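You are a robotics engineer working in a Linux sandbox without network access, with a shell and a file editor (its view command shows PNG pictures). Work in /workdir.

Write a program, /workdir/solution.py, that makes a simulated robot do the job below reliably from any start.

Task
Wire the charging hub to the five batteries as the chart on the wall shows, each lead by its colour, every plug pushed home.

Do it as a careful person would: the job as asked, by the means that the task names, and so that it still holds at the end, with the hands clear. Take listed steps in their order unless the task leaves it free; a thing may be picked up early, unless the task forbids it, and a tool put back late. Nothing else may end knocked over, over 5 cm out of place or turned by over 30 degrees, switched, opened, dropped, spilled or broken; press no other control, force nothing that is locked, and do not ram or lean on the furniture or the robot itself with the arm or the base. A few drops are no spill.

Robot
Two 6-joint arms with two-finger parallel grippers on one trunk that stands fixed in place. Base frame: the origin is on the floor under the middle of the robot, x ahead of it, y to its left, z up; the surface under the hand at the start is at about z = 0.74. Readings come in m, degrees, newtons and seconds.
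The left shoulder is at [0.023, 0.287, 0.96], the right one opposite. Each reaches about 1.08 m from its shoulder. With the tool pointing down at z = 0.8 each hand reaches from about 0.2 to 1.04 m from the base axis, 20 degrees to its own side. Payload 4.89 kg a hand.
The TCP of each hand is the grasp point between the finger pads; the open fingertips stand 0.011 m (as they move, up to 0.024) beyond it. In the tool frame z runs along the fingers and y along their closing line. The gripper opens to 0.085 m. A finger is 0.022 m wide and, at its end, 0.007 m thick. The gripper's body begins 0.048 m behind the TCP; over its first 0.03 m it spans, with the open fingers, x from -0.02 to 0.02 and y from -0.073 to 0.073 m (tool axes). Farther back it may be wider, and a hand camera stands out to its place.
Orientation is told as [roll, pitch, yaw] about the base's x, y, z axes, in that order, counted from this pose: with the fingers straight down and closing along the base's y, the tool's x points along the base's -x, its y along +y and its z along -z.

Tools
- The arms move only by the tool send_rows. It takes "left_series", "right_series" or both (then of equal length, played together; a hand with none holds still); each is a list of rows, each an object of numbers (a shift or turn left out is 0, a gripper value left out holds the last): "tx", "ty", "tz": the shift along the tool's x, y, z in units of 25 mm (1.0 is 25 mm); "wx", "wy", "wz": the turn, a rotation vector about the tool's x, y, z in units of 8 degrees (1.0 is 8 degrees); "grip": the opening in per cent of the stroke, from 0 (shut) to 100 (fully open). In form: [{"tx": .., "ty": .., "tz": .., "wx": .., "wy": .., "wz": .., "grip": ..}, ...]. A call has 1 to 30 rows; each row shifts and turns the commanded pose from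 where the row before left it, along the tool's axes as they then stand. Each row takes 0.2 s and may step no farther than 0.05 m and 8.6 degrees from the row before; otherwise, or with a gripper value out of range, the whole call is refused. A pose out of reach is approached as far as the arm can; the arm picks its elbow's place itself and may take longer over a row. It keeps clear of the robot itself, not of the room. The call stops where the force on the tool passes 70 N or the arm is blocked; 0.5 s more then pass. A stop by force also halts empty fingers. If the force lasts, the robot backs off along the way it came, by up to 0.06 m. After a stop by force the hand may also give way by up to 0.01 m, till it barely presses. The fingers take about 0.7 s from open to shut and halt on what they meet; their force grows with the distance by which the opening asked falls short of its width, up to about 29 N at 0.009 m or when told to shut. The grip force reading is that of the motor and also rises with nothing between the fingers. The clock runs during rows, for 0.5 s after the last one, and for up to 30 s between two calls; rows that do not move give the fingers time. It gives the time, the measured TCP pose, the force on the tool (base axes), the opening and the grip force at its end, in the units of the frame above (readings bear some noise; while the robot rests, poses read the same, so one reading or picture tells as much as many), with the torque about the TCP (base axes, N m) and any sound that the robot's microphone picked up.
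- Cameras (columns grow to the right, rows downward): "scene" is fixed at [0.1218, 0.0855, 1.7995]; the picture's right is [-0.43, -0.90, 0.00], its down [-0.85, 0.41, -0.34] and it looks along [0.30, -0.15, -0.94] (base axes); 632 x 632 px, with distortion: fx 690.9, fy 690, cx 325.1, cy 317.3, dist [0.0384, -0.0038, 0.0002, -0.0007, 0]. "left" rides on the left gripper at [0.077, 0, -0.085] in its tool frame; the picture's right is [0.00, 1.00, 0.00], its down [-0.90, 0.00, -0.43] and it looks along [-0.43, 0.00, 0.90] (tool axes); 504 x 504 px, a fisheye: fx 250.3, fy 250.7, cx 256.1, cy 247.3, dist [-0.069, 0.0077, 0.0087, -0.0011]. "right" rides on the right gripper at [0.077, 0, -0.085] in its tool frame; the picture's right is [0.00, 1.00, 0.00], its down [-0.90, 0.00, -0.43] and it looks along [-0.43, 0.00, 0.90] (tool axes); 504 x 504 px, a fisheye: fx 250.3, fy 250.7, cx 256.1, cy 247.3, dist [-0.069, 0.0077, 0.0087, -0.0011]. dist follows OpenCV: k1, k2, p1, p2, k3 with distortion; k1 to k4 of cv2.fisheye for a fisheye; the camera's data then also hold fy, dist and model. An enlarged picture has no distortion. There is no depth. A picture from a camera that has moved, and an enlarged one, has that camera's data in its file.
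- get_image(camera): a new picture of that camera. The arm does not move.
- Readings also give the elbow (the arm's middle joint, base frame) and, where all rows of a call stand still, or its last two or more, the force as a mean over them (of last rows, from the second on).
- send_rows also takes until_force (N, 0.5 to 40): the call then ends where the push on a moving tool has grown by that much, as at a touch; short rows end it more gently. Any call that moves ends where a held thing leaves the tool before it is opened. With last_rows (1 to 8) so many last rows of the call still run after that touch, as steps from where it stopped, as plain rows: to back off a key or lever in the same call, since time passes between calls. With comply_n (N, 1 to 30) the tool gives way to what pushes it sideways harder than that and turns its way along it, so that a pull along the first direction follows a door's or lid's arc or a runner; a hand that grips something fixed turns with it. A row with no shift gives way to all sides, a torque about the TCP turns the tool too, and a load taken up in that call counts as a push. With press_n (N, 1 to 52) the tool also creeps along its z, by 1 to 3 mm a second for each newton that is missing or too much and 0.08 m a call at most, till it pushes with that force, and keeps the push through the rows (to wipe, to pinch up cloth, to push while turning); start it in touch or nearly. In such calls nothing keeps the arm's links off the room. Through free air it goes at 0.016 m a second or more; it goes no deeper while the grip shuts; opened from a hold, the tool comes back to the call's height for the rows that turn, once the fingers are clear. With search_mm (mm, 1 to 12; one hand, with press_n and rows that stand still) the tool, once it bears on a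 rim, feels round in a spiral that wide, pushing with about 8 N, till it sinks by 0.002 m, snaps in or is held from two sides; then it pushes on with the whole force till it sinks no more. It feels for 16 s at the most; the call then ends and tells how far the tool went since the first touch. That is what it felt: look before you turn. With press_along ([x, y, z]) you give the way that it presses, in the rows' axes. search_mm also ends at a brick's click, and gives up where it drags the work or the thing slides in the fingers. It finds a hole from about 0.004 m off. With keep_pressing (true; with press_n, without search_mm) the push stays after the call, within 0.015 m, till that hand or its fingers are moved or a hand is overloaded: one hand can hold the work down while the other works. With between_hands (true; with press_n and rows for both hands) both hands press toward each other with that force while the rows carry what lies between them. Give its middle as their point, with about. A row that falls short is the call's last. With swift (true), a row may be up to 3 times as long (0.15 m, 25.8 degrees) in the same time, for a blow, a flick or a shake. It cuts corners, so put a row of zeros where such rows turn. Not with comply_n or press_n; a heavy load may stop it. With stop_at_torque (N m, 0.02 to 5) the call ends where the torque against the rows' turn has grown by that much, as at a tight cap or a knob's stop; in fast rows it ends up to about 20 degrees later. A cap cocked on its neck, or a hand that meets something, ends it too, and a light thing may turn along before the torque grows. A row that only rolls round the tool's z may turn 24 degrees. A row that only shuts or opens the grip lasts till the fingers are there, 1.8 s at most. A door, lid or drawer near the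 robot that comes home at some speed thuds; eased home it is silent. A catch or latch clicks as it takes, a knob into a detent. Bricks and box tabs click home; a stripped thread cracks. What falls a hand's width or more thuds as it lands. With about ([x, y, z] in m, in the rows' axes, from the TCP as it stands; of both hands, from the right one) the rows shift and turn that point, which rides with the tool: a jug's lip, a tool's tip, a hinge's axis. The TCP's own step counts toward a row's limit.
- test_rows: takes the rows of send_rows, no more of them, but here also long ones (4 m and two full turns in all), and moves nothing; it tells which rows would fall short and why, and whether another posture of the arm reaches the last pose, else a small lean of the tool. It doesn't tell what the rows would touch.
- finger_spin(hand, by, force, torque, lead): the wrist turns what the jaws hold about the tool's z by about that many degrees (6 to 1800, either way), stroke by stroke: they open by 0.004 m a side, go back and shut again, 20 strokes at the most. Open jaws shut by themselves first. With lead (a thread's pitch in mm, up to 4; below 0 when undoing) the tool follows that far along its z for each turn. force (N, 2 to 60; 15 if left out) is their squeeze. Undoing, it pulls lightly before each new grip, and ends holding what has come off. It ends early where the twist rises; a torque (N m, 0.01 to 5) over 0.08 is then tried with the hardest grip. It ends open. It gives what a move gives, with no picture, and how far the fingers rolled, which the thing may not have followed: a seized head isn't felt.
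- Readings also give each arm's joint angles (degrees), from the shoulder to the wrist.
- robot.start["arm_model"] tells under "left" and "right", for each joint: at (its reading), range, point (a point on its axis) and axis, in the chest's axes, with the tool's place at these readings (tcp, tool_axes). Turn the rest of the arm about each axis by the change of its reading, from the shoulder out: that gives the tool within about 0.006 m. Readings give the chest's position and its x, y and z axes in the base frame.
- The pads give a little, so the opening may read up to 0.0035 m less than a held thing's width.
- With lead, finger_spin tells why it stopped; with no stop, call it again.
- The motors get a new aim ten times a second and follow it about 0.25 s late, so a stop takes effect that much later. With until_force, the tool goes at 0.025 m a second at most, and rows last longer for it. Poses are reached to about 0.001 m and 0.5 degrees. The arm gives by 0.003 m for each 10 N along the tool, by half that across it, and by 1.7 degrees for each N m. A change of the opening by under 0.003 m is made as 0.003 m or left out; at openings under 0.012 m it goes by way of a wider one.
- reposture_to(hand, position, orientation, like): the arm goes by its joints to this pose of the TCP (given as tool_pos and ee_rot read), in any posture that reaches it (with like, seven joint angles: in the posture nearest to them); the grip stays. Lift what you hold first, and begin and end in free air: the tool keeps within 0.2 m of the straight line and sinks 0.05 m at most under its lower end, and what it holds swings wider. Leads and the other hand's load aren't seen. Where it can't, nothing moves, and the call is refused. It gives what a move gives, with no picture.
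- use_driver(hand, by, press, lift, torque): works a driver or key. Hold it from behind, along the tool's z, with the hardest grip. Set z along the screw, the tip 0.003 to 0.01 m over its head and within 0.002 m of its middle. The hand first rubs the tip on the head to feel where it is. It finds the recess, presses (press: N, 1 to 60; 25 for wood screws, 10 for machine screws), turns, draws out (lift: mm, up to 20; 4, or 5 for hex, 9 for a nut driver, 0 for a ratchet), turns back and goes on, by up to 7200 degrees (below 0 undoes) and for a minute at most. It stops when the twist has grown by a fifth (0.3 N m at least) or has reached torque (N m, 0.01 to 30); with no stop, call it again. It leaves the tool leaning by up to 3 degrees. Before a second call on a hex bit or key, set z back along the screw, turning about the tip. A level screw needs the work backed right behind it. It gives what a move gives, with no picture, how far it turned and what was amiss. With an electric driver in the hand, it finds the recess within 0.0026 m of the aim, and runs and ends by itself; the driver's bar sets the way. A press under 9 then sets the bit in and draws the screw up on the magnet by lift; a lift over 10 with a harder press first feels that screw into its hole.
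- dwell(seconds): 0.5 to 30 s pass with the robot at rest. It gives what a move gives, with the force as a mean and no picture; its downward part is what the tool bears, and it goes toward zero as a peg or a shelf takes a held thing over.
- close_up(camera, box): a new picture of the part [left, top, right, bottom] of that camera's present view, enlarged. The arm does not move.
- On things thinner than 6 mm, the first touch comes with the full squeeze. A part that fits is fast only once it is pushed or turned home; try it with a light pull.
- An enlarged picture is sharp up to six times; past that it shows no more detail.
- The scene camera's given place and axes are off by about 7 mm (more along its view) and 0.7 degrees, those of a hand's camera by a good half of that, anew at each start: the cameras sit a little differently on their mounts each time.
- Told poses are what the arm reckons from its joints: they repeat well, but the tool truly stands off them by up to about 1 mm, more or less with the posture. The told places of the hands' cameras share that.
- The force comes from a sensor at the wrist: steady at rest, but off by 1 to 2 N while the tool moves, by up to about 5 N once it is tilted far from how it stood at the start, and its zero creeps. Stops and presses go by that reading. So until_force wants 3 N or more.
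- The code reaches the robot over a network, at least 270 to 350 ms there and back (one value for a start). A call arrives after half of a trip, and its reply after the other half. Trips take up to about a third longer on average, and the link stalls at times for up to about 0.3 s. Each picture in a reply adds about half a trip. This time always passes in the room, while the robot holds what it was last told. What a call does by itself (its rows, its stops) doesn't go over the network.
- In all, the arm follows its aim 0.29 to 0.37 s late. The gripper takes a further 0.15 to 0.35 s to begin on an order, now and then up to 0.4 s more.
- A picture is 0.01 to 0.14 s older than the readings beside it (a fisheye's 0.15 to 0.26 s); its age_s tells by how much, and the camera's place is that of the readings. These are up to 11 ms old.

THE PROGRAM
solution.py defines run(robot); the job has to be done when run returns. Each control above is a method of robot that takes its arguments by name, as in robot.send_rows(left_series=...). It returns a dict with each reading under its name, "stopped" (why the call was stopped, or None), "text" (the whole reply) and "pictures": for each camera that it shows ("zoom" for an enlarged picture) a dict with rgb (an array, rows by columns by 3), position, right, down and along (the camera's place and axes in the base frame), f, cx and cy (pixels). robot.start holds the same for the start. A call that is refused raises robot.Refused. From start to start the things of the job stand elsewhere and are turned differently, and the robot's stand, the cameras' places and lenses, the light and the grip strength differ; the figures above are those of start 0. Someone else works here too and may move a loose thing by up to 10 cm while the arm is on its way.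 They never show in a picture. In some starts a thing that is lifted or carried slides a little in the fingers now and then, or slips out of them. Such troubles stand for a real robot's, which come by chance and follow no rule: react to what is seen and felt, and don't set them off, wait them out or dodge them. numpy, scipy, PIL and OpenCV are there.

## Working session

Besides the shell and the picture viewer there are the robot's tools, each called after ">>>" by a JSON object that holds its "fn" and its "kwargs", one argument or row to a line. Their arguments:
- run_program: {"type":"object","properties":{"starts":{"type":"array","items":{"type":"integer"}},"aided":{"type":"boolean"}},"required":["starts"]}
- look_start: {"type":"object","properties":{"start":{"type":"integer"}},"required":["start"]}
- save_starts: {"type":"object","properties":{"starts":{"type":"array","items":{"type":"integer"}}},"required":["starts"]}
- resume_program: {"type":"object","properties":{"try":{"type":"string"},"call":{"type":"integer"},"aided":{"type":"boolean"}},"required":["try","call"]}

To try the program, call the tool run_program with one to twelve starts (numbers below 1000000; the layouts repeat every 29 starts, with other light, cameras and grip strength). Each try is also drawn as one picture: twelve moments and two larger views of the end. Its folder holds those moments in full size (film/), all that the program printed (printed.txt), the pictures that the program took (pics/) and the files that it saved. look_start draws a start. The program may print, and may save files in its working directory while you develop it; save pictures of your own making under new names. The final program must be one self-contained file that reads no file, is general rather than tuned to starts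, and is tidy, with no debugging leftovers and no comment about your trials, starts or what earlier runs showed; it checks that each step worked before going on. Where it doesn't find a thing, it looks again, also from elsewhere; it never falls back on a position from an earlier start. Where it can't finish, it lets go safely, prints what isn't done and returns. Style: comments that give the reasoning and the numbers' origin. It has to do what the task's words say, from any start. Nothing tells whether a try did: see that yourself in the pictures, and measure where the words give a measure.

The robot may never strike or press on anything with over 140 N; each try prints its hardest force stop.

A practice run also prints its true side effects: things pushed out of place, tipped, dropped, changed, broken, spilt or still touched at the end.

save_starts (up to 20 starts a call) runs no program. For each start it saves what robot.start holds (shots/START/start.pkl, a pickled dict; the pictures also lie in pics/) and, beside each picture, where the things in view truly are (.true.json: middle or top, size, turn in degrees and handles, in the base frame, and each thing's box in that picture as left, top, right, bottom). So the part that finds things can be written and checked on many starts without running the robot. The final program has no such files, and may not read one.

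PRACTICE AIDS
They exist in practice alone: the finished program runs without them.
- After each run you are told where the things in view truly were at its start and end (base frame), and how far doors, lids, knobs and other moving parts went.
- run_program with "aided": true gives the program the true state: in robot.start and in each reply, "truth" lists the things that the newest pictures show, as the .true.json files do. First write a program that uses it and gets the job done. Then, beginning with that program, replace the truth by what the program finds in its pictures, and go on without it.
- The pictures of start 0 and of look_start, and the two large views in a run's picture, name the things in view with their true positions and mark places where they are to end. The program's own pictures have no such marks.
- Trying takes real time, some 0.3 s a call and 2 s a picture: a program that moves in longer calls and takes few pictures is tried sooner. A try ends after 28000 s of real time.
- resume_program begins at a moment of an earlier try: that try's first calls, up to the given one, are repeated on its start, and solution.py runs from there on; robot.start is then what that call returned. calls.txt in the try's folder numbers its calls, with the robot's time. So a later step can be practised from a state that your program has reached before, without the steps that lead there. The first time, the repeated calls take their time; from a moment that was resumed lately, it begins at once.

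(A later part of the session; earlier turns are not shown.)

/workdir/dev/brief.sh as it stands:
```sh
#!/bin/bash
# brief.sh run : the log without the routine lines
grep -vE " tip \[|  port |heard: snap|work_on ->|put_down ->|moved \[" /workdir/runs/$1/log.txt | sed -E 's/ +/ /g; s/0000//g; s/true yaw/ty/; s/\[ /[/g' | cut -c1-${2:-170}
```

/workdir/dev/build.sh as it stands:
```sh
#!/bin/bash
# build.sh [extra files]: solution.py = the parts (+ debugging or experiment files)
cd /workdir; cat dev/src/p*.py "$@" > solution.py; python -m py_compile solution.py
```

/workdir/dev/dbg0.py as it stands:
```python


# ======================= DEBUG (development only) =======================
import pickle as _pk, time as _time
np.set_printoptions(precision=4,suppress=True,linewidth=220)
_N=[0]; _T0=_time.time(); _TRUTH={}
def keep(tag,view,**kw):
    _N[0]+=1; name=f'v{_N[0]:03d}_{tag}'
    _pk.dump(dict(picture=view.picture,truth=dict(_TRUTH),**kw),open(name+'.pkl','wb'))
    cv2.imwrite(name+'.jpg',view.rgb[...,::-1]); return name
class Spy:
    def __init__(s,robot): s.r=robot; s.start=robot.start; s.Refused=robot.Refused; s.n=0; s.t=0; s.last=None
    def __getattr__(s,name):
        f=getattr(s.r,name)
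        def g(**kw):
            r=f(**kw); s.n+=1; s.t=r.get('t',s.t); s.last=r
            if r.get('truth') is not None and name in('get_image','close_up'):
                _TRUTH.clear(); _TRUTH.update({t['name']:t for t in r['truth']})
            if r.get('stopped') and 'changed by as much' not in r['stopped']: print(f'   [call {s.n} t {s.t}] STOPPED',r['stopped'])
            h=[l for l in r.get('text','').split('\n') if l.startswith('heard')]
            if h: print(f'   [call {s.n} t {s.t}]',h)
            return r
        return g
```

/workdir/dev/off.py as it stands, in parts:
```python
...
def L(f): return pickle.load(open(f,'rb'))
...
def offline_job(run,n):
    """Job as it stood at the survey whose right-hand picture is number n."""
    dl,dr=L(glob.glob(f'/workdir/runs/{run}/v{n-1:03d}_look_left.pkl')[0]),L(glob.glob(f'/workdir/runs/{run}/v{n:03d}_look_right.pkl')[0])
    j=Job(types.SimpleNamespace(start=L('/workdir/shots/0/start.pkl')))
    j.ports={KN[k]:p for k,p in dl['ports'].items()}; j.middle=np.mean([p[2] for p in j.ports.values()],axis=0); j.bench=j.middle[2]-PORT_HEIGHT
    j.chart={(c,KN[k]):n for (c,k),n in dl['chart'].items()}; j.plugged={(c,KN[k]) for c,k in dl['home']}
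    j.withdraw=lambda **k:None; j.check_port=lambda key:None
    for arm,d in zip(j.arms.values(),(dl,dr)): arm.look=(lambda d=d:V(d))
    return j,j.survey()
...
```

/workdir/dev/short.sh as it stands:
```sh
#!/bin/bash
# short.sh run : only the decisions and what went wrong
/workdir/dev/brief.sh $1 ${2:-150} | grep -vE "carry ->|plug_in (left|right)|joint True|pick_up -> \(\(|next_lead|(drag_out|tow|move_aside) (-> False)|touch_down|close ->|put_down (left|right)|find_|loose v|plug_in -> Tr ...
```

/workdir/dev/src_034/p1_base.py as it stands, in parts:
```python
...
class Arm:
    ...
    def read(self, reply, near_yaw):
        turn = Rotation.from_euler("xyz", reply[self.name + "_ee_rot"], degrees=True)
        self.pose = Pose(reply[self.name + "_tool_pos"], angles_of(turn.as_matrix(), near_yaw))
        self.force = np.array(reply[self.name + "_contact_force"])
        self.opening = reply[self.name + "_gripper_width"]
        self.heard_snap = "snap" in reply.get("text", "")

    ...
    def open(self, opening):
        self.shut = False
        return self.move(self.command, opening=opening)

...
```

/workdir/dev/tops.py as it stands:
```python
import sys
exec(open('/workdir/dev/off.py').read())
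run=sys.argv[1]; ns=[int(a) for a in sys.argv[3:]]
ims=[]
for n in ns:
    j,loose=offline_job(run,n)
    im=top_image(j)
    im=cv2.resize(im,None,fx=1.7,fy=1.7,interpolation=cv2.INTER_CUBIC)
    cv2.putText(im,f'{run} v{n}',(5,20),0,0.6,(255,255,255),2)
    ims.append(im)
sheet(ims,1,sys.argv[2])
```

View /workdir/v/a.png

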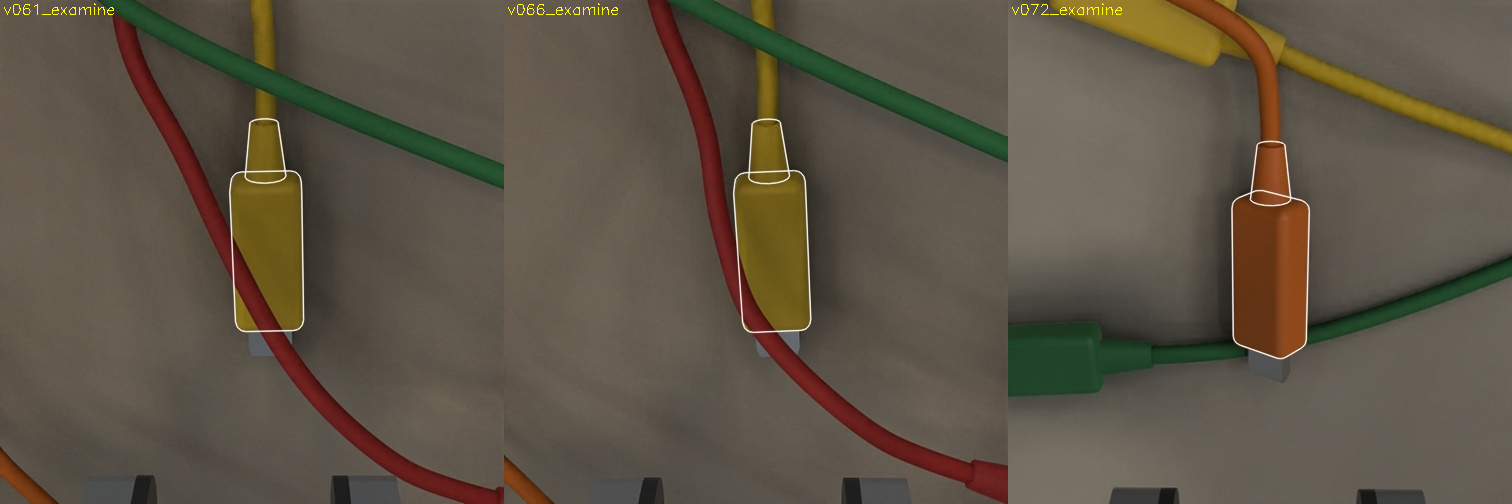

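```bash
cd /workdir; python - <<'E'
s=open('dev/off.py').read()
s=s.replace('''    dl,dr=L(glob''','''    while not glob.glob(f'/workdir/runs/{run}/v{n:03d}_look_right.pkl'): n-=1
    dl,dr=L(glob''')
open('dev/off.py','w').write(s)
E
python dev/tops.py 034_start5 v/a.png 21 32 39 49 56 98 102 133 && tail -n 16 runs/034_start5/log.txt | cut -c1-200 | grep check_port
```

```text
 627 1092.0   fit v158_check_port <red wide [526.4 122.1 776.1] a[-0.6  0.7  2.4]> 0.8600 moved [ 4.2 -0.3  0.7] err [-0.1  1.2  0.1] true yaw 0.0000 tilt 89 (0.7710, 0.7810)
 628 1092.0   fit v159_check_port <blue wide [526.3  84.3 776.2] a[-0.   0.6  1.8]> 0.6100 moved [4.  0.  0.6] err [-0.2  1.3  0.2] true yaw 0.0000 tilt 90 (0.7710, 0.7810)
 629 1092.0   fit v160_check_port <yellow wide [526.3  46.1 776.2] a[ 0.5 -0.1  1.2]> 0.9000 moved [ 4.  -0.   0.4] err [-0.2  1.1  0.1] true yaw 0.0000 tilt 90 (0.7710, 0.7810)
 630 1092.0   fit v161_check_port <green wide [526.3   8.2 776.1] a[ 0.3 -0.9  1.6]> 0.8700 moved [ 3.9 -0.   0.4] err [-0.2  1.2  0.1] true yaw 0.0000 tilt 91 (0.7710, 0.7810)
 631 1092.0   fit v162_check_port <orange wide [526.6 -29.8 776.1] a[0.4 0.  0.8]> 0.8800 moved [4.2 0.  0.2] err [0.1 1.2 0.1] true yaw 0.0000 tilt 89 (0.7710, 0.7810)
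 632 1092.0   fit v163_check_port <blue small [ 527.7 -152.3  775.6] a[-0.4 -0.3  0.8]> 0.8400 moved [4.2 0.2 0.3] err [ 0.7  0.7 -0.5] true yaw 0.0000 tilt 90 (0.7710, 0.7810)
 633 1092.0   fit v164_check_port <green small [ 527.2 -208.3  775.5] a[0.2 1.7 2.2]> 0.7900 moved [3.5 0.3 0.6] err [0.2 0.7 0.4] true yaw 0.0000 tilt 92 (0.7700, 0.7810)
 634 1092.0   fit v165_check_port <red small [ 527.9 -264.3  775.4] a[ 0.1 -0.4 -0.4]> 0.8800 moved [ 4.1  0.3 -0.2] err [ 0.9  0.7 -0.6] true yaw 0.0000 tilt 90 (0.7710, 0.7810)
 635 1092.0   fit v166_check_port <orange small [ 527.2 -318.4  775.3] a[-6.3  0.5 -1.5]> 0.8200 moved [ 3.1  0.5 -0.6] err [ 1.2  0.8 -0.7] true yaw -6.0000 tilt 89 (0.7710, 0.7820)
 636 1092.0   fit v167_check_port <yellow small [ 526.9 -373.2  775.9] a[-9.3  2.1  0.8]> 0.8400 moved [2.6 0.9 0.7] err [-0.1  1.1 -0.1] true yaw -10.0000 tilt 90 (0.7710, 0.7810)
```

View /workdir/v/a.png

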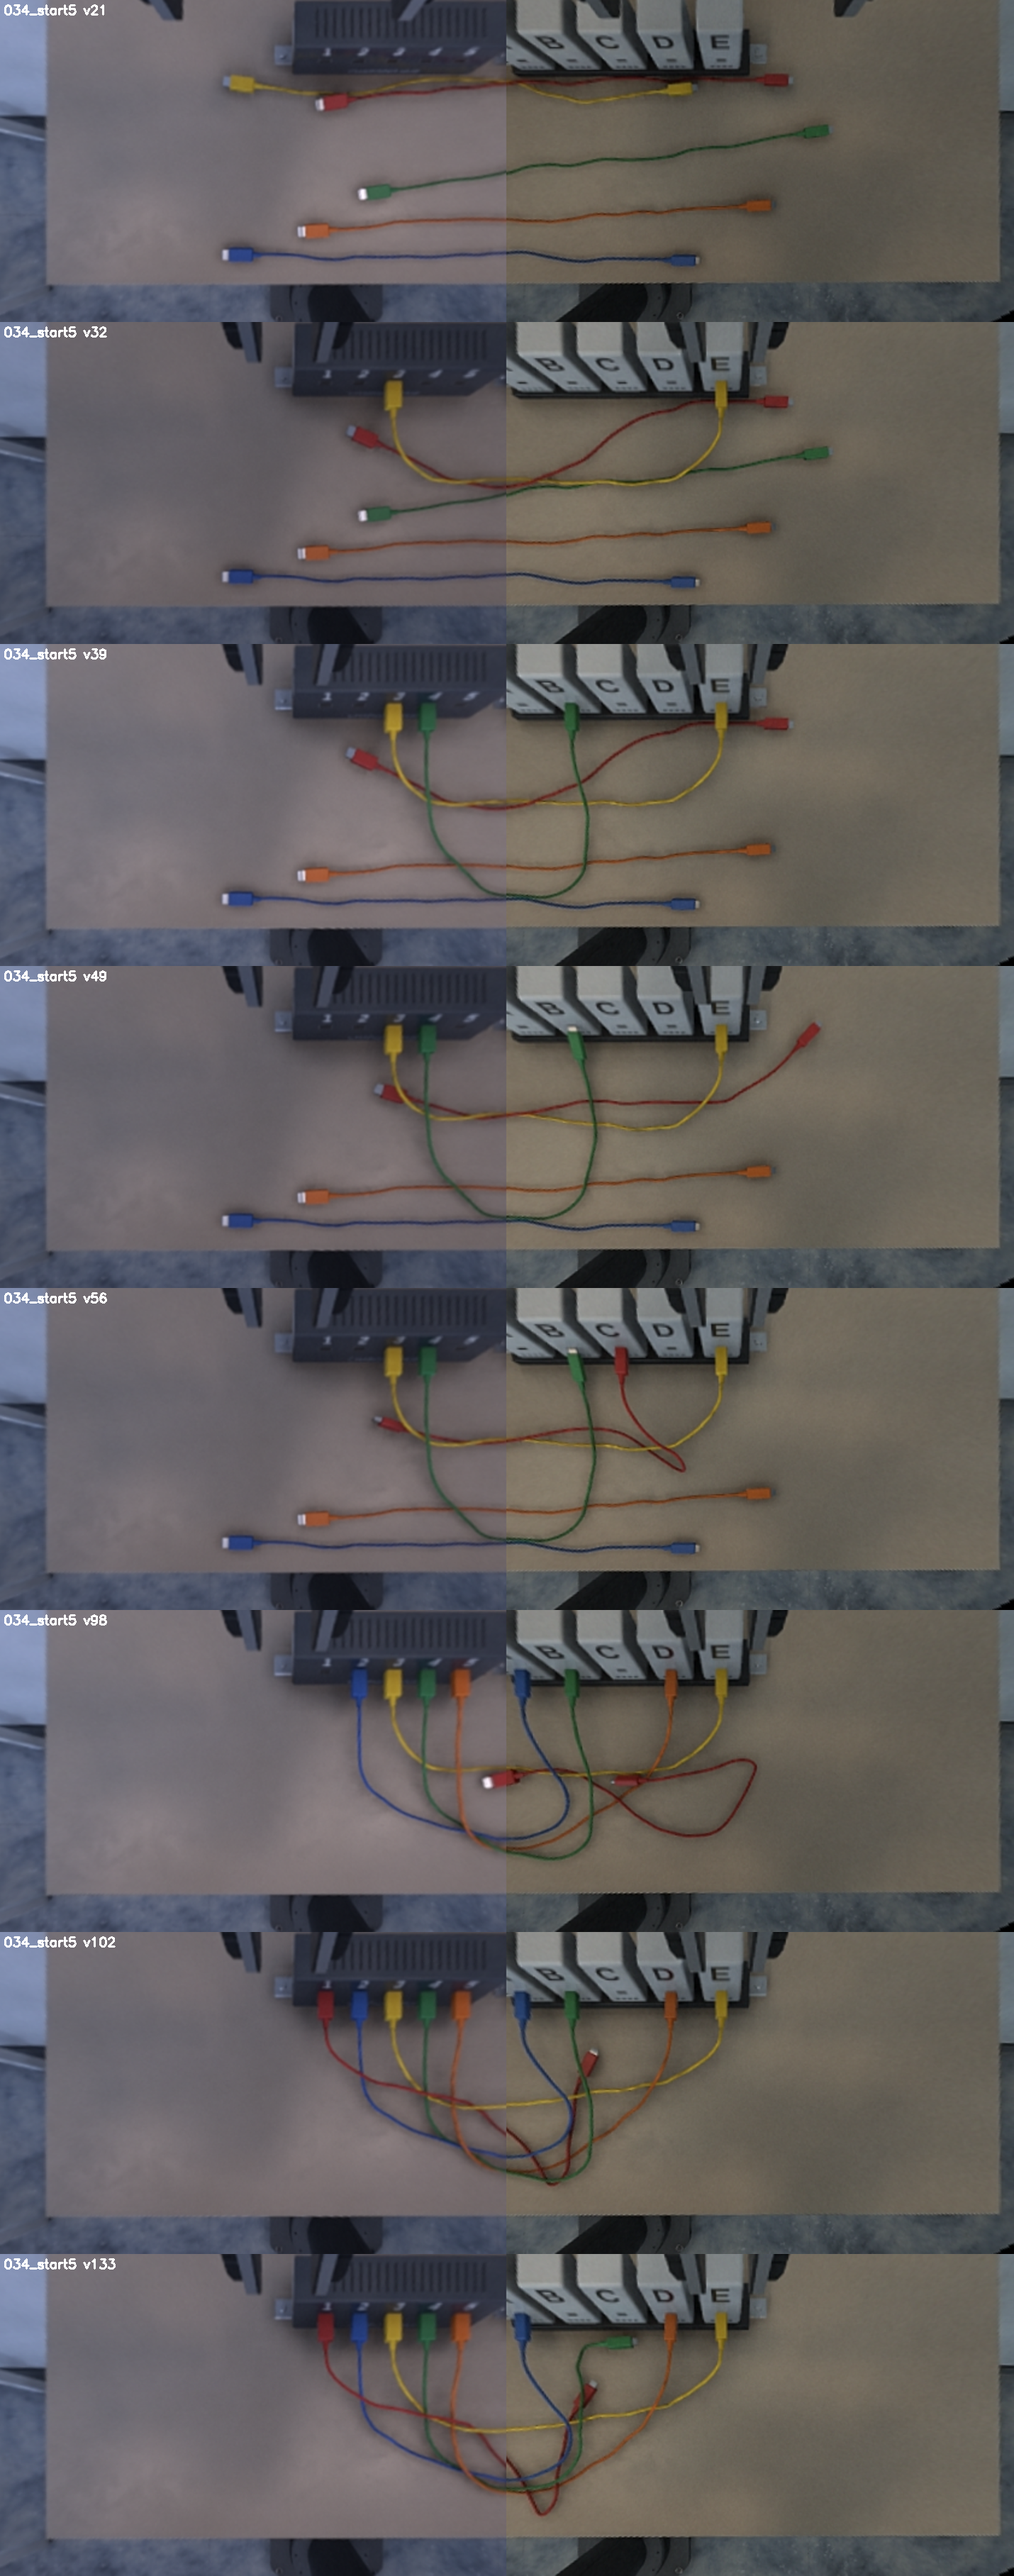

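```bash
cd /workdir; for s in 1 8 23; do echo == $s; dev/short.sh 034_start$s 170 | grep -v "drag_out [a-z][A-Z]\|^ *[0-9]* [0-9.]* tow [a-z][A-Z]\|pick_up -> ()" | awk '/survey/{k=$0; sub(/^ *[0-9]+ /,"",k); t=$2; if(t==last) next; last=t} {print}'; done
```

```text
== 1
 32 37.5 survey v021 rW(-112,266,87) rS(-97,-279,-90) oW(-235,280,93) oS(-171,-253,-93) yW(-31,129,84) yS(-119,-407,-108) gW(-67,62,87) gS(-111,-477,-102) bW(-17
 32 37.5 pick_up (gW, gS)
 72 111.9 survey v027 rW(-112,266,87) rS(-98,-279,-90) oW(-236,280,96) oS(-171,-253,-93) yW(-31,130,84) yS(-120,-406,-108) bW(-178,32,78) bS(-173,-508,-87) 
 72 111.9 move_aside rS
 87 142.4 move_aside -> True
 90 146.2 survey v030 rW(-125,290,99) rS(-163,-23,-69) oW(-236,280,93) oS(-171,-253,-93) yW(-32,130,84) yS(-120,-407,-111) bW(-179,35,75) bS(-173,-508,-87) 
 90 146.2 pick_up (yW, yS)
 92 146.2 move_aside yW
 101 170.4 drag_out -> True
 104 172.2 survey v035 rW(-125,290,99) rS(-163,-22,-69) oW(-235,280,93) oS(-171,-253,-93) yW(-60,130,81) yS(-120,-408,-108) bW(-179,35,75) bS(-173,-508,-90) 
 104 172.2 pick_up (yW, yS)
 143 249.9 survey v041 rW(-124,291,99) rS(-162,-22,-69) oW(-235,280,93) oS(-171,-254,-90) bW(-179,35,75) bS(-173,-509,-87) 
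 143 249.9 pick_up (rS)
 150 264.2 survey v044 rW(-124,290,99) rS(-162,-23,-69) oW(-235,280,93) oS(-171,-253,-93) bW(-179,34,75) bS(-173,-508,-87) 
 150 264.2 move_aside rS
 164 296.7 tip_over right 0.0190
 166 301.2 tip_over -> None
 168 304.2 move_aside -> True
 171 307.8 survey v047 rW(-125,290,102) rS(-173,118,-54) oW(-235,280,93) oS(-171,-253,-93) bW(-181,34,78) bS(-173,-508,-87) 
 171 307.8 pick_up (rW)
 192 345.9 survey v051 rS(-173,117,-51) oW(-236,281,93) oS(-171,-253,-93) bW(-182,34,78) bS(-173,-508,-87) 
 192 345.9 pick_up (rS)
 199 360.3 survey v054 rS(-172,117,-51) oW(-235,280,93) oS(-171,-253,-93) bW(-181,34,78) bS(-173,-508,-87) 
 199 360.3 move_aside rS
 213 396.4 tip_over left 0.0190
 215 401.1 tip_over -> None
 217 403.8 move_aside -> True
 220 408.4 survey v057 rS(-227,-262,-42) oW(-236,281,93) oS(-171,-253,-93) bW(-180,34,78) bS(-173,-508,-87) 
 220 408.4 pick_up (rS)
 226 417.9 survey v060 rS(-227,-262,-42) oW(-236,281,93) oS(-171,-253,-93) bW(-181,34,78) bS(-173,-508,-87) 
 238 442.8 tow -> True
 241 447.4 survey v063 rS(-218,-188,-54) oW(-236,281,93) oS(-171,-253,-93) bW(-180,34,78) bS(-173,-509,-87) 
 241 447.4 pick_up (rS)
 265 492.4 survey v067 oW(-236,281,93) oS(-170,-253,-90) bW(-151,23,69) bS(-172,-508,-87) 
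 265 492.4 pick_up (oS, oW)
 306 566.0 survey v073 bS(-172,-516,-87) MISSING
 306 566.0 pick_up (bS)
 329 606.5 survey v077 MISSING
 332 610.2 survey v079 MISSING
 332 610.2 hidden_plugs
 332 610.2 hidden_plugs -> (bW)
 332 610.2 pick_up (bW)
 339 621.5 survey v082 MISSING
 342 626.2 survey v084 MISSING
 342 626.2 hidden_plugs
 342 626.2 hidden_plugs -> (bW)
 342 626.2 move_aside bW
 357 658.0 tow -> True
 [call 358 t 662.3] ['heard: pop']
 361 662.3 survey v089 bW(-184,-180,105) bS(-25,-179,81) 
 361 662.3 pick_up (bS)
 363 662.3 move_aside bS
 372 687.1 drag_out -> True
 375 689.6 survey v094 bW(-184,-180,105) bS(-43,-171,45) 
 375 689.6 pick_up (bW)
 398 731.3 survey v098 bS(-38,-168,-33) 
 398 731.3 pick_up (bS)
== 8
 32 34.0 survey v021 rW(-41,467,90) rS(-42,-83,-90) oW(-115,404,87) oS(-128,-144,-93) yW(-24,300,93) yS(-14,-247,-87) gW(-83,331,84) gS(-123,-216,-93) bW(-234,28
 32 34.0 move_aside oS
 54 76.5 tow -> True
 57 80.5 survey v025 rW(-41,467,90) rS(-42,-83,-90) oW(-119,404,66) oS(-127,-82,-81) yW(-24,300,93) yS(-15,-248,-90) gW(-84,331,87) gS(-123,-216,-93) bW(-234,283
 57 80.5 pick_up (oS, oW)
 97 148.4 survey v031 rW(-41,467,90) rS(-42,-83,-90) yW(-25,300,93) yS(-14,-248,-87) gW(-84,331,84) gS(-123,-217,-96) bW(-237,280,81) bS(-234,-265,-93) 
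 97 148.4 pick_up (yW, yS)
 99 148.4 move_aside yW
 [call 108 t 168.8] STOPPED stopped in row 3 (left hand): the held thing left the tool; the commanded pose is now the measured one
 108 168.8 MOVE FAILED move_aside left <[416.8 323.6 865.7] [91.6 0. -50. ]> <[417. 323.5 865.3] [91.5 0. -50. ]> [1.2 -4. -0.8]
 110 171.9 move_aside -> True
 113 176.0 survey v036 rW(-41,466,90) rS(-42,-84,-90) yW(-22,311,90) yS(-15,-238,-90) gW(-84,331,87) gS(-123,-217,-96) bW(-236,279,78) bS(-234,-265,-93) 
 113 176.0 pick_up (yW, yS)
 115 176.0 move_aside yW
 132 211.5 move_aside -> True
 135 215.4 survey v042 rW(-41,467,90) rS(-42,-84,-90) yW(-131,295,90) yS(-16,-217,-93) gW(-84,331,84) gS(-123,-217,-96) bW(-236,280,81) bS(-234,-265,-90) 
 135 215.4 pick_up (rW, rS)
 184 301.6 survey v049 yW(-136,295,87) yS(-15,-217,-96) gW(-84,331,84) gS(-123,-217,-96) bW(-236,280,81) bS(-234,-264,-93) 
 184 301.6 pick_up (gW, gS)
 223 370.1 survey v055 yW(-140,293,78) yS(-15,-217,-96) bW(-237,280,81) bS(-233,-264,-90) 
 223 370.1 pick_up (yS, yW)
 225 370.1 move_aside yS
 234 388.2 drag_out -> True
 237 390.0 survey v060 yW(-140,293,78) yS(-25,-218,-96) bW(-236,280,81) bS(-234,-264,-93) 
 237 390.0 pick_up (yS, yW)
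 239 390.0 move_aside yS
 248 411.5 drag_out -> True
 251 413.2 survey v065 yW(-140,293,78) yS(-53,-218,-102) bW(-236,279,78) bS(-233,-264,-90) 
 251 413.2 pick_up (yW, yS)
 290 486.3 survey v071 bW(-237,279,81) bS(-234,-264,-93) 
 290 486.3 pick_up (bW, bS)
 292 486.3 move_aside bW
 293 486.3 NO REACH left <[206.3 275.4 768.6] [106. 0. 20.]> (row 7 (row 7: the arm would meet the robot's body; short by 0.003 m and 0.0 degrees; no clear posture reache
 297 494.3 NO REACH left <[207.7 275.1 768.5] [104.3 0. 30. ]> (row 2 (row 2: the arm would meet the robot's body; short by 0.009 m and 0.0 degrees; no clear posture reac
 308 516.7 tow -> True
 311 521.0 survey v077 bW(-236,193,96) bS(-236,-314,-141) 
 311 521.0 pick_up (bW, bS)
 312 521.0 NO REACH left <[207.5 187.2 765.9] [96. 5.5 0. ]> (row 7 (row 7: the arm would meet the robot's body; short by 0.008 m and 0.0 degrees; no clear posture reache
 369 608.2 plug_in_again oS
 [call 377 t 629.8] ['heard: pop']
 386 645.9 plug_in_again -> None
== 23
 32 35.4 survey v021 rW(-20,102,87) rS(-39,-444,-90) oW(-118,250,84) oS(-182,-291,-99) yW(-50,234,84) yS(-92,-310,-96) gW(-194,64,120) gS(-107,-468,-87) bW(-212,1
 32 35.4 pick_up (rW, rS)
 34 35.4 move_aside rW
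 43 58.4 drag_out -> True
 46 60.2 survey v026 rW(-46,103,90) rS(-40,-443,-93) oW(-119,250,84) oS(-182,-291,-99) yW(-51,234,84) yS(-92,-310,-96) gW(-194,64,117) gS(-107,-468,-87) bW(-213,
 46 60.2 pick_up (rW, rS)
 52 71.7 survey v029 rW(-45,103,90) rS(-40,-443,-93) oW(-119,250,84) oS(-182,-291,-99) yW(-51,234,84) yS(-92,-310,-96) gW(-195,64,120) gS(-107,-468,-87) bW(-213,
 52 71.7 move_aside rW
 56 78.8 NO REACH left <[392.4 115. 767.4] [114.8 0. -40. ]> (row 2 (row 2: the arm would meet the robot's body; short by 0.004 m and 2.0 degrees; another posture of the 
 57 78.8 NO REACH left <[390.6 118.8 765.8] [114.8 0. -50. ]> (row 2, 3 (row 2: the arm would meet the robot's body; short by 0.028 m and 12.0 degrees; another posture of
 66 102.3 drag_out -> True
 69 104.1 survey v033 rW(-73,103,93) rS(-39,-440,-93) oW(-118,250,84) oS(-182,-291,-99) yW(-53,231,75) yS(-92,-310,-96) gW(-194,64,117) gS(-107,-468,-87) bW(-212
 69 104.1 pick_up (yW, yS)
 108 180.4 survey v039 rW(-73,104,96) rS(-39,-440,-93) oW(-118,251,81) oS(-182,-291,-99) gW(-196,67,111) gS(-106,-469,-87) bW(-213,113,87) bS(-227,-433,-93) 
 108 180.4 pick_up (rW, rS)
 147 254.5 survey v045 oW(-118,250,84) oS(-182,-291,-99) gW(-196,66,111) gS(-106,-469,-87) bW(-212,113,87) bS(-227,-433,-93) 
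 147 254.5 pick_up (oW, oS)
 187 326.3 survey v051 gW(-196,64,108) gS(-106,-469,-87) bW(-212,113,87) bS(-227,-433,-93) 
 187 326.3 pick_up (gW, gS)
 228 399.2 survey v057 bW(-213,113,90) bS(-227,-433,-93) 
 228 399.2 pick_up (bS, bW)
 230 399.2 move_aside bS
 244 430.2 move_aside -> True
 247 434.6 survey v062 bW(-214,111,93) bS(-86,-410,-93) 
 247 434.6 pick_up (bW, bS)
 296 508.9 plug_in_again yS
 303 527.5 plug_in_again -> None
 319 541.0 survey v089 yS(-4,-368,-27) 
 319 541.0 pick_up (yS)
 322 541.0 move_aside yS
 [call 327 t 553.5] ['heard: pop']
 329 556.5 drag_out -> True
 332 558.3 survey v095 yS(-32,-387,-39) 
 332 558.3 pick_up (yS)
 333 558.3 NO REACH right <[400. -384.1 768. ] [-39. 8. 14.]> (row 5 (row 5: the arm would meet the robot's body; short by 0.021 m and 0.0 degrees; no clear posture reach
 335 558.3 move_aside yS
 342 570.6 MOVE FAILED let_go right <[397.4 -374.2 824.8] [-40.3 0. 30. ]> <[389.9 -368.8 865. ] [-40.3 0. 29.9]> [1.9 -0.9 -0.6]
 351 590.6 drag_out -> True
 354 592.4 survey v101 yS(-56,-387,-39) 
 354 592.4 pick_up (yS)
```

```bash
cd /workdir; f() { sed -E 's/ +/ /g; s/0000//g; s/\[ /[/g; s/true yaw/ty/' runs/$1/log.txt | awk -v a=$2 -v b=$3 '{n=($1=="[call")?$2:$1} n>=a && n<=b' | cut -c1-${4:-175} | grep -v " port \[\|survey\|next_lead"; }; declare -f f > dev/f.sh; f 034_start23 95 107; f 034_start23 284 345 | grep -v "check_port <[a-z]* wide\|check_port <[bgro]"; echo; grep -A9 "measure_hold <orange small" runs/034_start8/log.txt | cut -c1-150 | head -12; grep "check_port <orange small" runs/034_start8/log.txt | cut -c1-190
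```

```text
 95 156.1 plug_in -> True
 95 156.1 plug_in right <yellow small [6. -0. -19.9] a[0. 0. -0.]>
 98 165.1 carry -> True <[400.6 -375.7 795.2] [-0.6 -0. 0. ]>
 99 165.1 fit v037_measure_hold <yellow small [407.1 -374.7 775.2] a[-1.2 -1.6 0.9]> 0.8500 moved [0.7 0.9 -0. ] err [-0.9 1.4 0.2] ty -1. tilt 90 (0.7710, 0.7800)
 100 167.0 True tip [-5.8 0.1 0.2] [-0. 1.4 -0.9] F [0.3 0.2 -0.2] 0.0127
 101 168.2 True tip [-3.2 0.2 -0.8] [-0. 1.4 -0.9] F [0.5 0.2 -0.7] 0.0127
 102 171.2 12 False tip [4.3 0.4 -0.3] [-0. 1.4 -0.9] F [0.4 -0.3 0.6] 0.0127
 [call 103 t 175.0] ['heard: snap']
 103 175.0 31 False tip [8.1 0.4 -0.9] [-0. 1.3 -1.5] F [-1.3 -0.1 -0.4] 0.0127
 105 178.4 plug_in -> True
 284 504.4 plug_in -> True
 284 504.4 inspect
 296 508.9 fit v076_check_port <yellow small [424.3 -369. 773.7] a[-29.2 0. -4.7]> 0.3900 moved [1.2 -0.2 -2.9] err [-0.4 -0. -1.2] ty -28. tilt 94 (0.7680, 0.7810)
 296 508.9 inspect -> False
 296 508.9 plug_in_again <yellow small [424.3 -369. 773.7] a[-29.2 0. -4.7]>
 301 524.9 touch_down -> 0.0137 right <[419.1 -366.1 793.2] [-29.2 0. 0. ]>
 303 527.5 plug_in_again -> None
 303 527.5 inspect
 315 531.5 fit v086_check_port <yellow small [423.9 -373. 774.5] a[-10.9 4.1 -11.9]> 0.1300 moved [2.1 0.3 -3.9] err [-1. -4.6 -0.1] ty -28. tilt 94 (0.7680, 0.7810)
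 315 531.5 inspect -> False
 319 541.0 fit v089_check_port <yellow small [422.2 -374.4 775.7] a[4.2 1.3 0.6]> 0.1500 moved [0.9 2.8 0.5] err [-2.8 -6.5 0.7] ty -28. tilt 94 (0.7680, 0.7810)
 319 541.0 pick_up (<yellow small [437. -368. 746.] a[-27. 0. -0.]>)
 319 541.0 pick_up -> ()
 322 541.0 fit v092_check_port <yellow small [422.1 -374.3 775.5] a[3. 1.1 0.3]> 0.1500 moved [0.9 2.6 0.3] err [-2.9 -6.4 0.5] ty -28. tilt 94 (0.7680, 0.7810)
 322 541.0 move_aside <yellow small [437.1 -368.1 746. ] a[-27. 0. -0.]>
 322 541.0 move_aside -> False
 322 541.0 drag_out <yellow small [437.1 -368.1 746. ] a[-27. 0. -0.]>
 325 549.2 loose v093_examine <yellow small [439.8 -368.7 746.8] a[-30.3 -1.4 10. ]> 0.7300 err [15.1 0.3 -28.5] ty -28. tilt 94 (0.7680, 0.7810)
 [call 327 t 553.5] ['heard: pop']
 328 555.1 touch_down -> 0.0134 right <[420.4 -368.7 773. ] [0. 0. 0.]>
 329 556.5 drag_out -> True
 332 558.3 pick_up (<yellow small [408.7 -387.2 746. ] a[-39. 0. -0.]>)
 333 558.3 NO REACH right <[400. -384.1 768. ] [-39. 8. 14.]> (row 5 (row 5: the arm would meet the robot's body; short by 0.021 m and 0.0 degrees; no clear posture reaches th
 333 558.3 pick_up -> ()
 335 558.3 move_aside <yellow small [408.3 -387.4 746. ] a[-42. 0. -0.]>
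 338 565.3 loose v098_examine <yellow small [410.8 -385.9 744.3] a[-40.4 -0. -0.2]> 0.8800 err [-0.8 1.4 0.4] ty -40. tilt 90 (0.7400, 0.7490)
 340 568.1 MOVE FAILED touch_down right <[397.4 -375.3 823.9] [-40.3 0. 29.9]> <[398.7 -375.6 782.1] [-40.4 0. 30. ]> [1.5 -0.7 -0.3]
 340 568.1 touch_down -> inf right <[404.8 -380.8 768.3] [-40.4 0. 30. ]>
 342 570.6 MOVE FAILED let_go right <[397.4 -374.2 824.8] [-40.3 0. 30. ]> <[389.9 -368.8 865. ] [-40.3 0. 29.9]> [1.9 -0.9 -0.6]
 342 570.6 move_aside -> False
 342 570.6 drag_out <yellow small [408.3 -387.4 746. ] a[-42. 0. -0.]>
 345 573.8 loose v099_examine <yellow small [411.3 -386.3 744.4] a[-40.3 0.2 -0. ]> 0.7100 err [-0.2 0.9 0.4] ty -40. tilt 90 (0.7400, 0.7490)

  78  116.2   fit v028_measure_hold <orange small [ 407.  -172.3  774.9] a[ 0.1 -0.4  2.4]> 0.8600 moved [-1.2 -0.4  0.2] err [-1.  -0.3 -0.2] true ya
  78  116.2   port [ 0.   -0.21  0.35]
  79  118.1      True tip [-6.3 -0.2  0. ] [-0.2  0.6 -2.4] F [ 0.4 -0.3 -0.5] 0.0131
  80  119.2      True tip [-3.2  0.  -0.1] [-0.2  0.5 -2.4] F [-0.6  0.3 -0.7] 0.0128
  81  121.7     12 False tip [2.1 0.7 0.6] [-0.   0.6 -2.4] F [0.8 1.  1.5] 0.0128
   [call 82 t 126.0] ['heard: snap']
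  82  126.0     31 False tip [ 7.3  0.6 -0.7] [ 0.1  0.2 -2.7] F [-1.5 -0.3 -1.5] 0.0128
  84  129.1 plug_in -> True
  84  129.1 plug_in left <orange wide [  5.6  -0.  -20.9] a[ 0.  -2.8  0.3]>
  87  132.8   carry -> True <[400.6 118.2 798. ] [ 0.3  2.8 -0.3]>
--
 380  632.5     fit v093_measure_hold <orange small [ 408.4 -172.9  774.6] a[0.1 0.6 3.3]> 0.8800 moved [ 0.6 -0.2  0.2] err [ 0.4 -0.9 -2.5] true yaw
 368  608.2   fit v091_check_port <orange small [ 424.8 -168.9  774.8] a[-8.1 -0.5 -0.8]> 0.8000 moved [ 2.1  0.7 -0.8] err [-0.2 -0.7 -1.2] true yaw -8.0000 tilt 89 (0.7710, 0.7810)
 397  650.0   fit v102_check_port <orange small [ 426.8 -171.9  775.2] a[-0.3 -0.5 -1.7]> 0.8200 moved [ 4.2 -0.2 -0.6] err [-0.2 -0.8 -1.8] true yaw 0.0000 tilt 88 (0.7710, 0.7820)
```

```bash
cd /workdir; python dev/tops.py 034_start1 v/a.png 21 67 73 79 89
```

```text
(no output)
```

View /workdir/v/a.png

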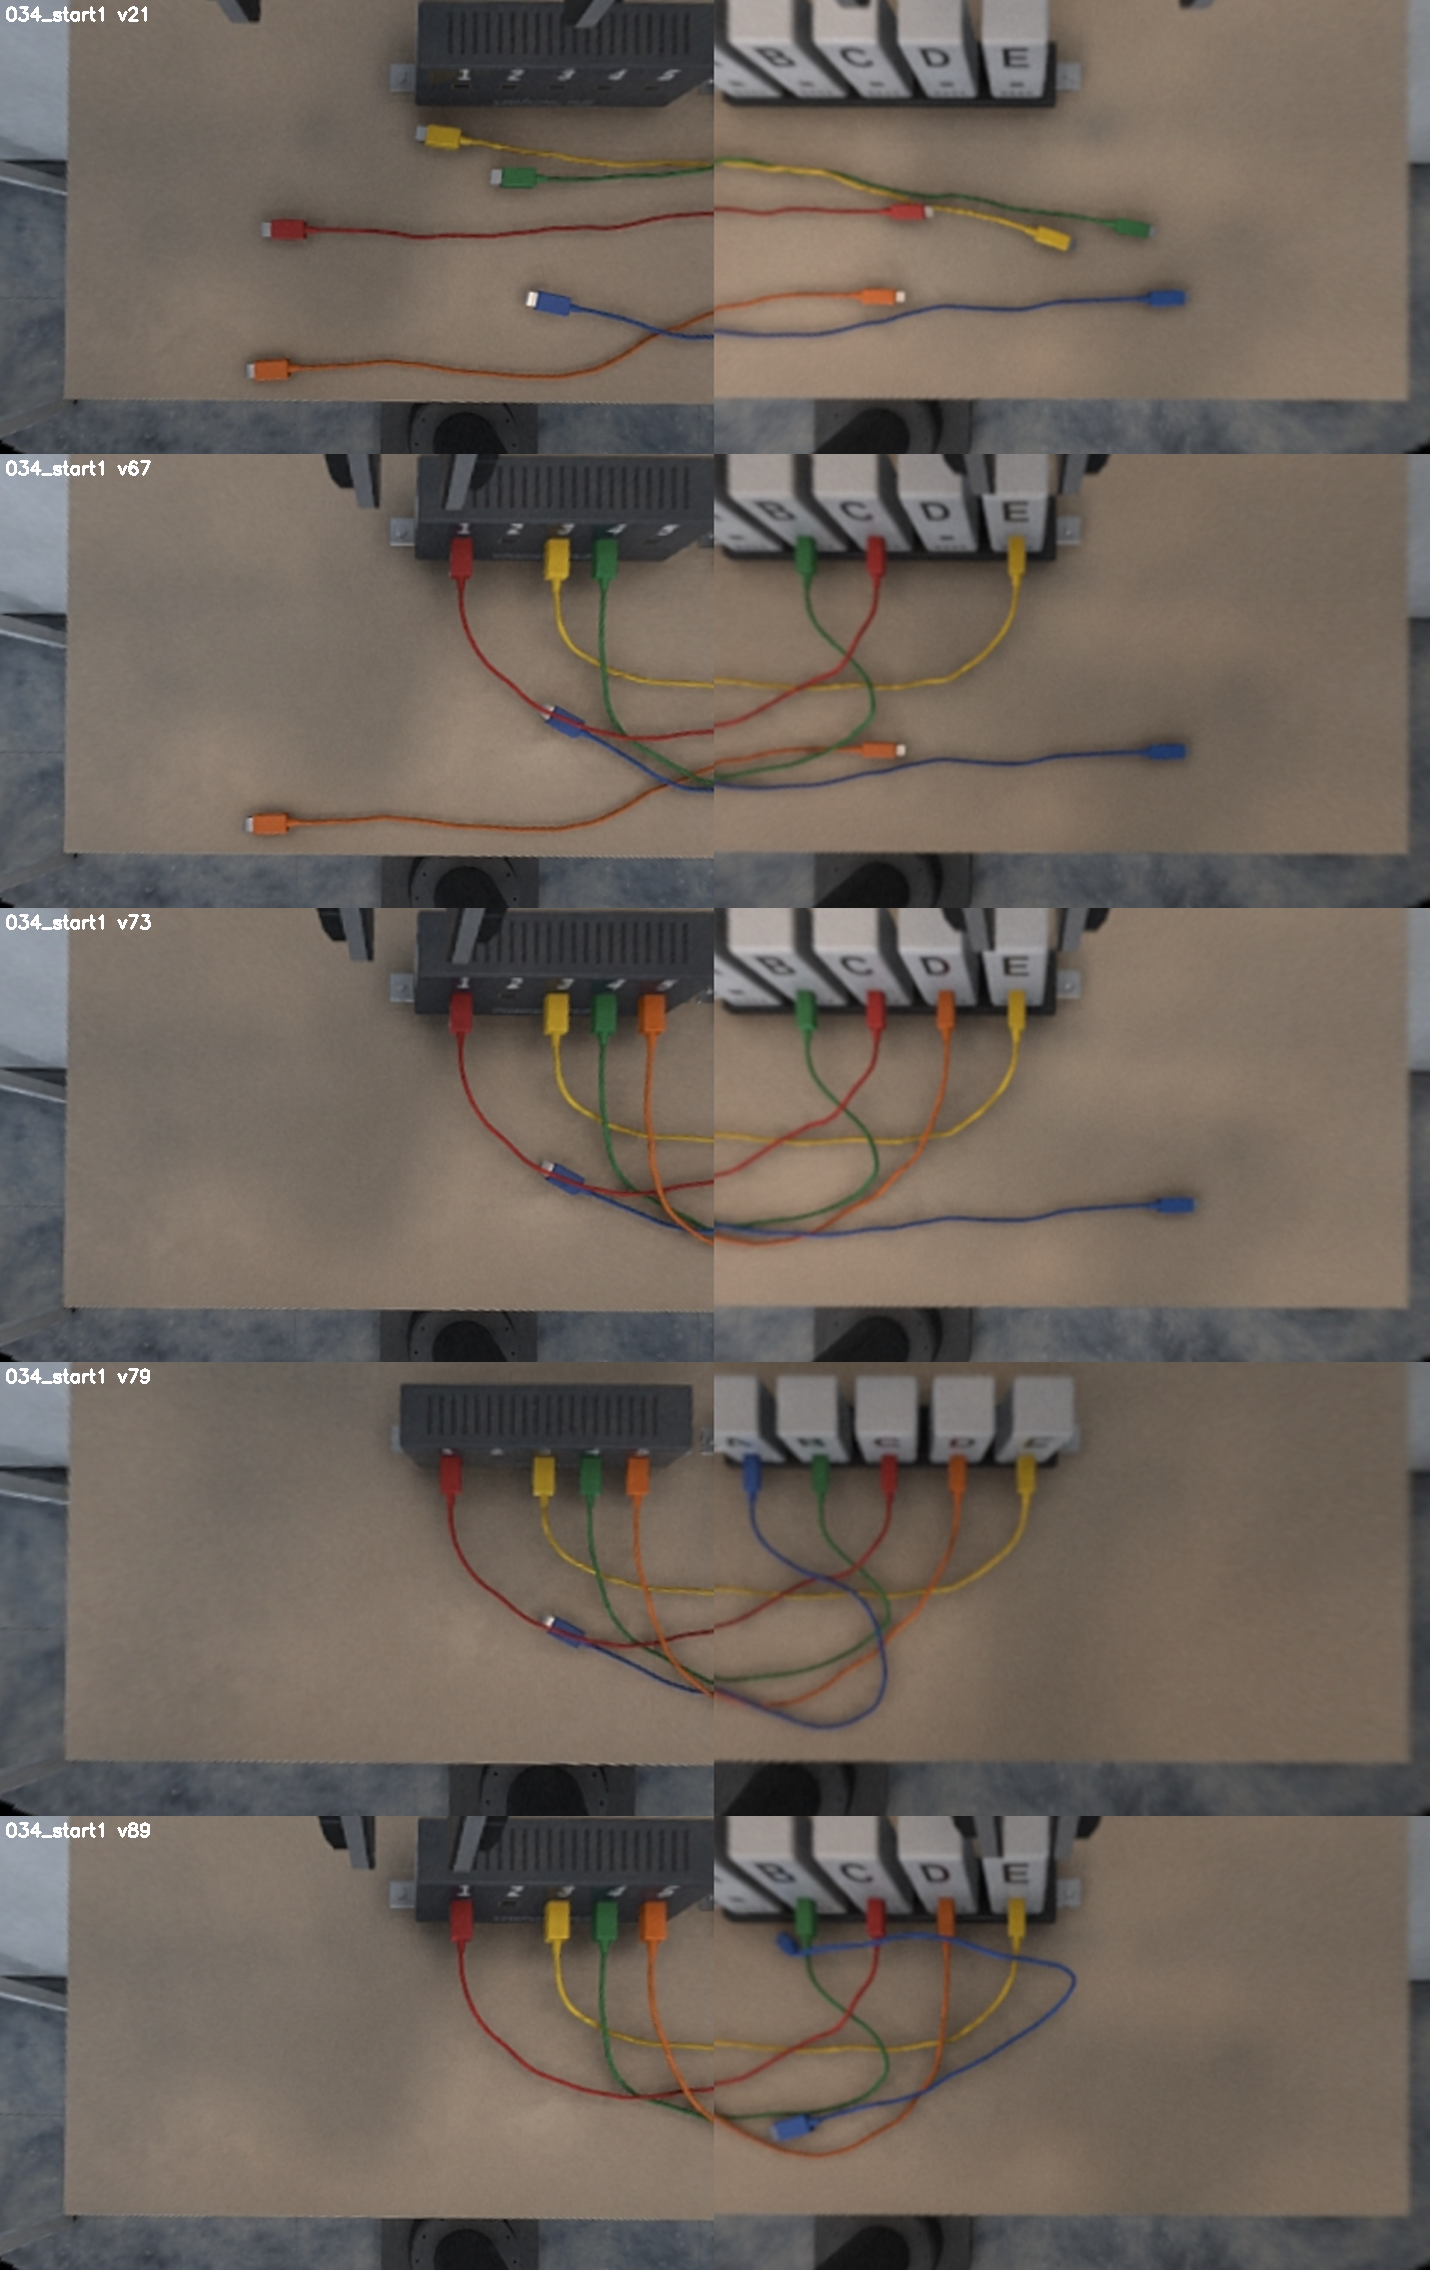

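```bash
cd /workdir; . dev/f.sh; f 034_start1 342 360; echo; f 034_start5 221 238; echo; f 033_start26 211 226; ls runs/034_start1/film runs/034_start5/film | head -40; cat dev/mkresume.sh; ls runs/034_start1/v08[5-9]*.jpg
```

```text
 342 626.2 hidden_plugs
 342 626.2 hidden_plugs -> (<blue wide [377.1 -144.8 746. ] a[71.9 0. 0. ]>)
 342 626.2 move_aside <blue wide [377.1 -144.8 746. ] a[71.9 0. 0. ]>
 346 633.8 move_aside -> False
 346 633.8 drag_out <blue wide [377.1 -144.8 746. ] a[71.9 0. 0. ]>
 346 633.8 drag_out -> False
 346 633.8 tow <blue wide [377.1 -144.8 746. ] a[71.9 0. 0. ]>
 352 647.1 touch_down -> 0.0001 right <[364.3 -226.8 764. ] [-72.1 0. 0. ]>
 353 648.8 close -> 0.0015 35.7000 z 0.1000
 357 658.0 tow -> True
 [call 358 t 662.3] ['heard: pop']

 221 389.6 move_aside <red wide [461.2 35. 745.8] a[66. 0. 0.]>
 224 395.3 move_aside -> False
 224 395.3 drag_out <red wide [461.2 35. 745.8] a[66. 0. 0.]>
 224 395.3 drag_out -> False
 224 395.3 tow <red wide [461.2 35. 745.8] a[66. 0. 0.]>
 230 405.9 touch_down -> 0.0005 right <[408.9 -321.4 763.8] [66. 0. 0.]>
 231 407.5 close -> 0.0028 35.3000 z 0.6000
 235 414.3 tow -> True
 [call 236 t 418.5] ['heard: pop, pop']

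 211 347.2 loose v059_examine <yellow small [435.6 -303. 744.4] a[-51.1 0.3 0.1]> 0.7500 err [-0.6 0.5 0.4] ty -51. tilt 90 (0.7400, 0.7490)
 214 354.3 touch_down -> -0.0004 right <[435.6 -303. 766. ] [-26.1 0. 0. ]>
 215 355.9 light -> 0.0132 asked 0.0130 force 0.8000
 216 357.5 close -> 0.0129 24.9000 z 1.7000
 217 359.9 put_down right <yellow small [-0.4 0. -21.3] a[-0. 0.1 -0. ]> <yellow small [435.6 -303. 744.4] a[-51.1 0.3 0.1]>
 220 371.8 carry -> True <[406.8 -350.5 783.7] [-96.6 0. 0. ]>
 223 378.7 put_down -> None
 223 378.7 move_aside -> True
 [call 224 t 383.6] ['heard: pop']
runs/034_start1/film:
00_0s.png
01_40s.png
02_66s.png
03_106s.png
04_149s.png
05_189s.png
06_264s.png
07_331s.png
08_465s.png
09_641s.png
10_715s.png
11_796s.png

runs/034_start5/film:
00_0s.png
01_41s.png
02_78s.png
03_121s.png
04_183s.png
05_257s.png
06_400s.png
07_554s.png
08_723s.png
09_847s.png
10_991s.png
11_1104s.png
#!/bin/bash
# mkresume.sh run n start "only list"
sed "s/__ARGS__/('$1',$2,$3)/; s/__ONLY__/'$4'.split()/" /workdir/dev/resume_tpl.py > /workdir/dev/resume.py
/workdir/dev/build.sh dev/dbg0.py dev/dbg.py dev/resume.py
runs/034_start1/v085_examine.jpg
runs/034_start1/v086_onto_cord.jpg
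runs/034_start1/v087_look_left.jpg
runs/034_start1/v088_look_right.jpg
runs/034_start1/v089_check_port.jpg
```

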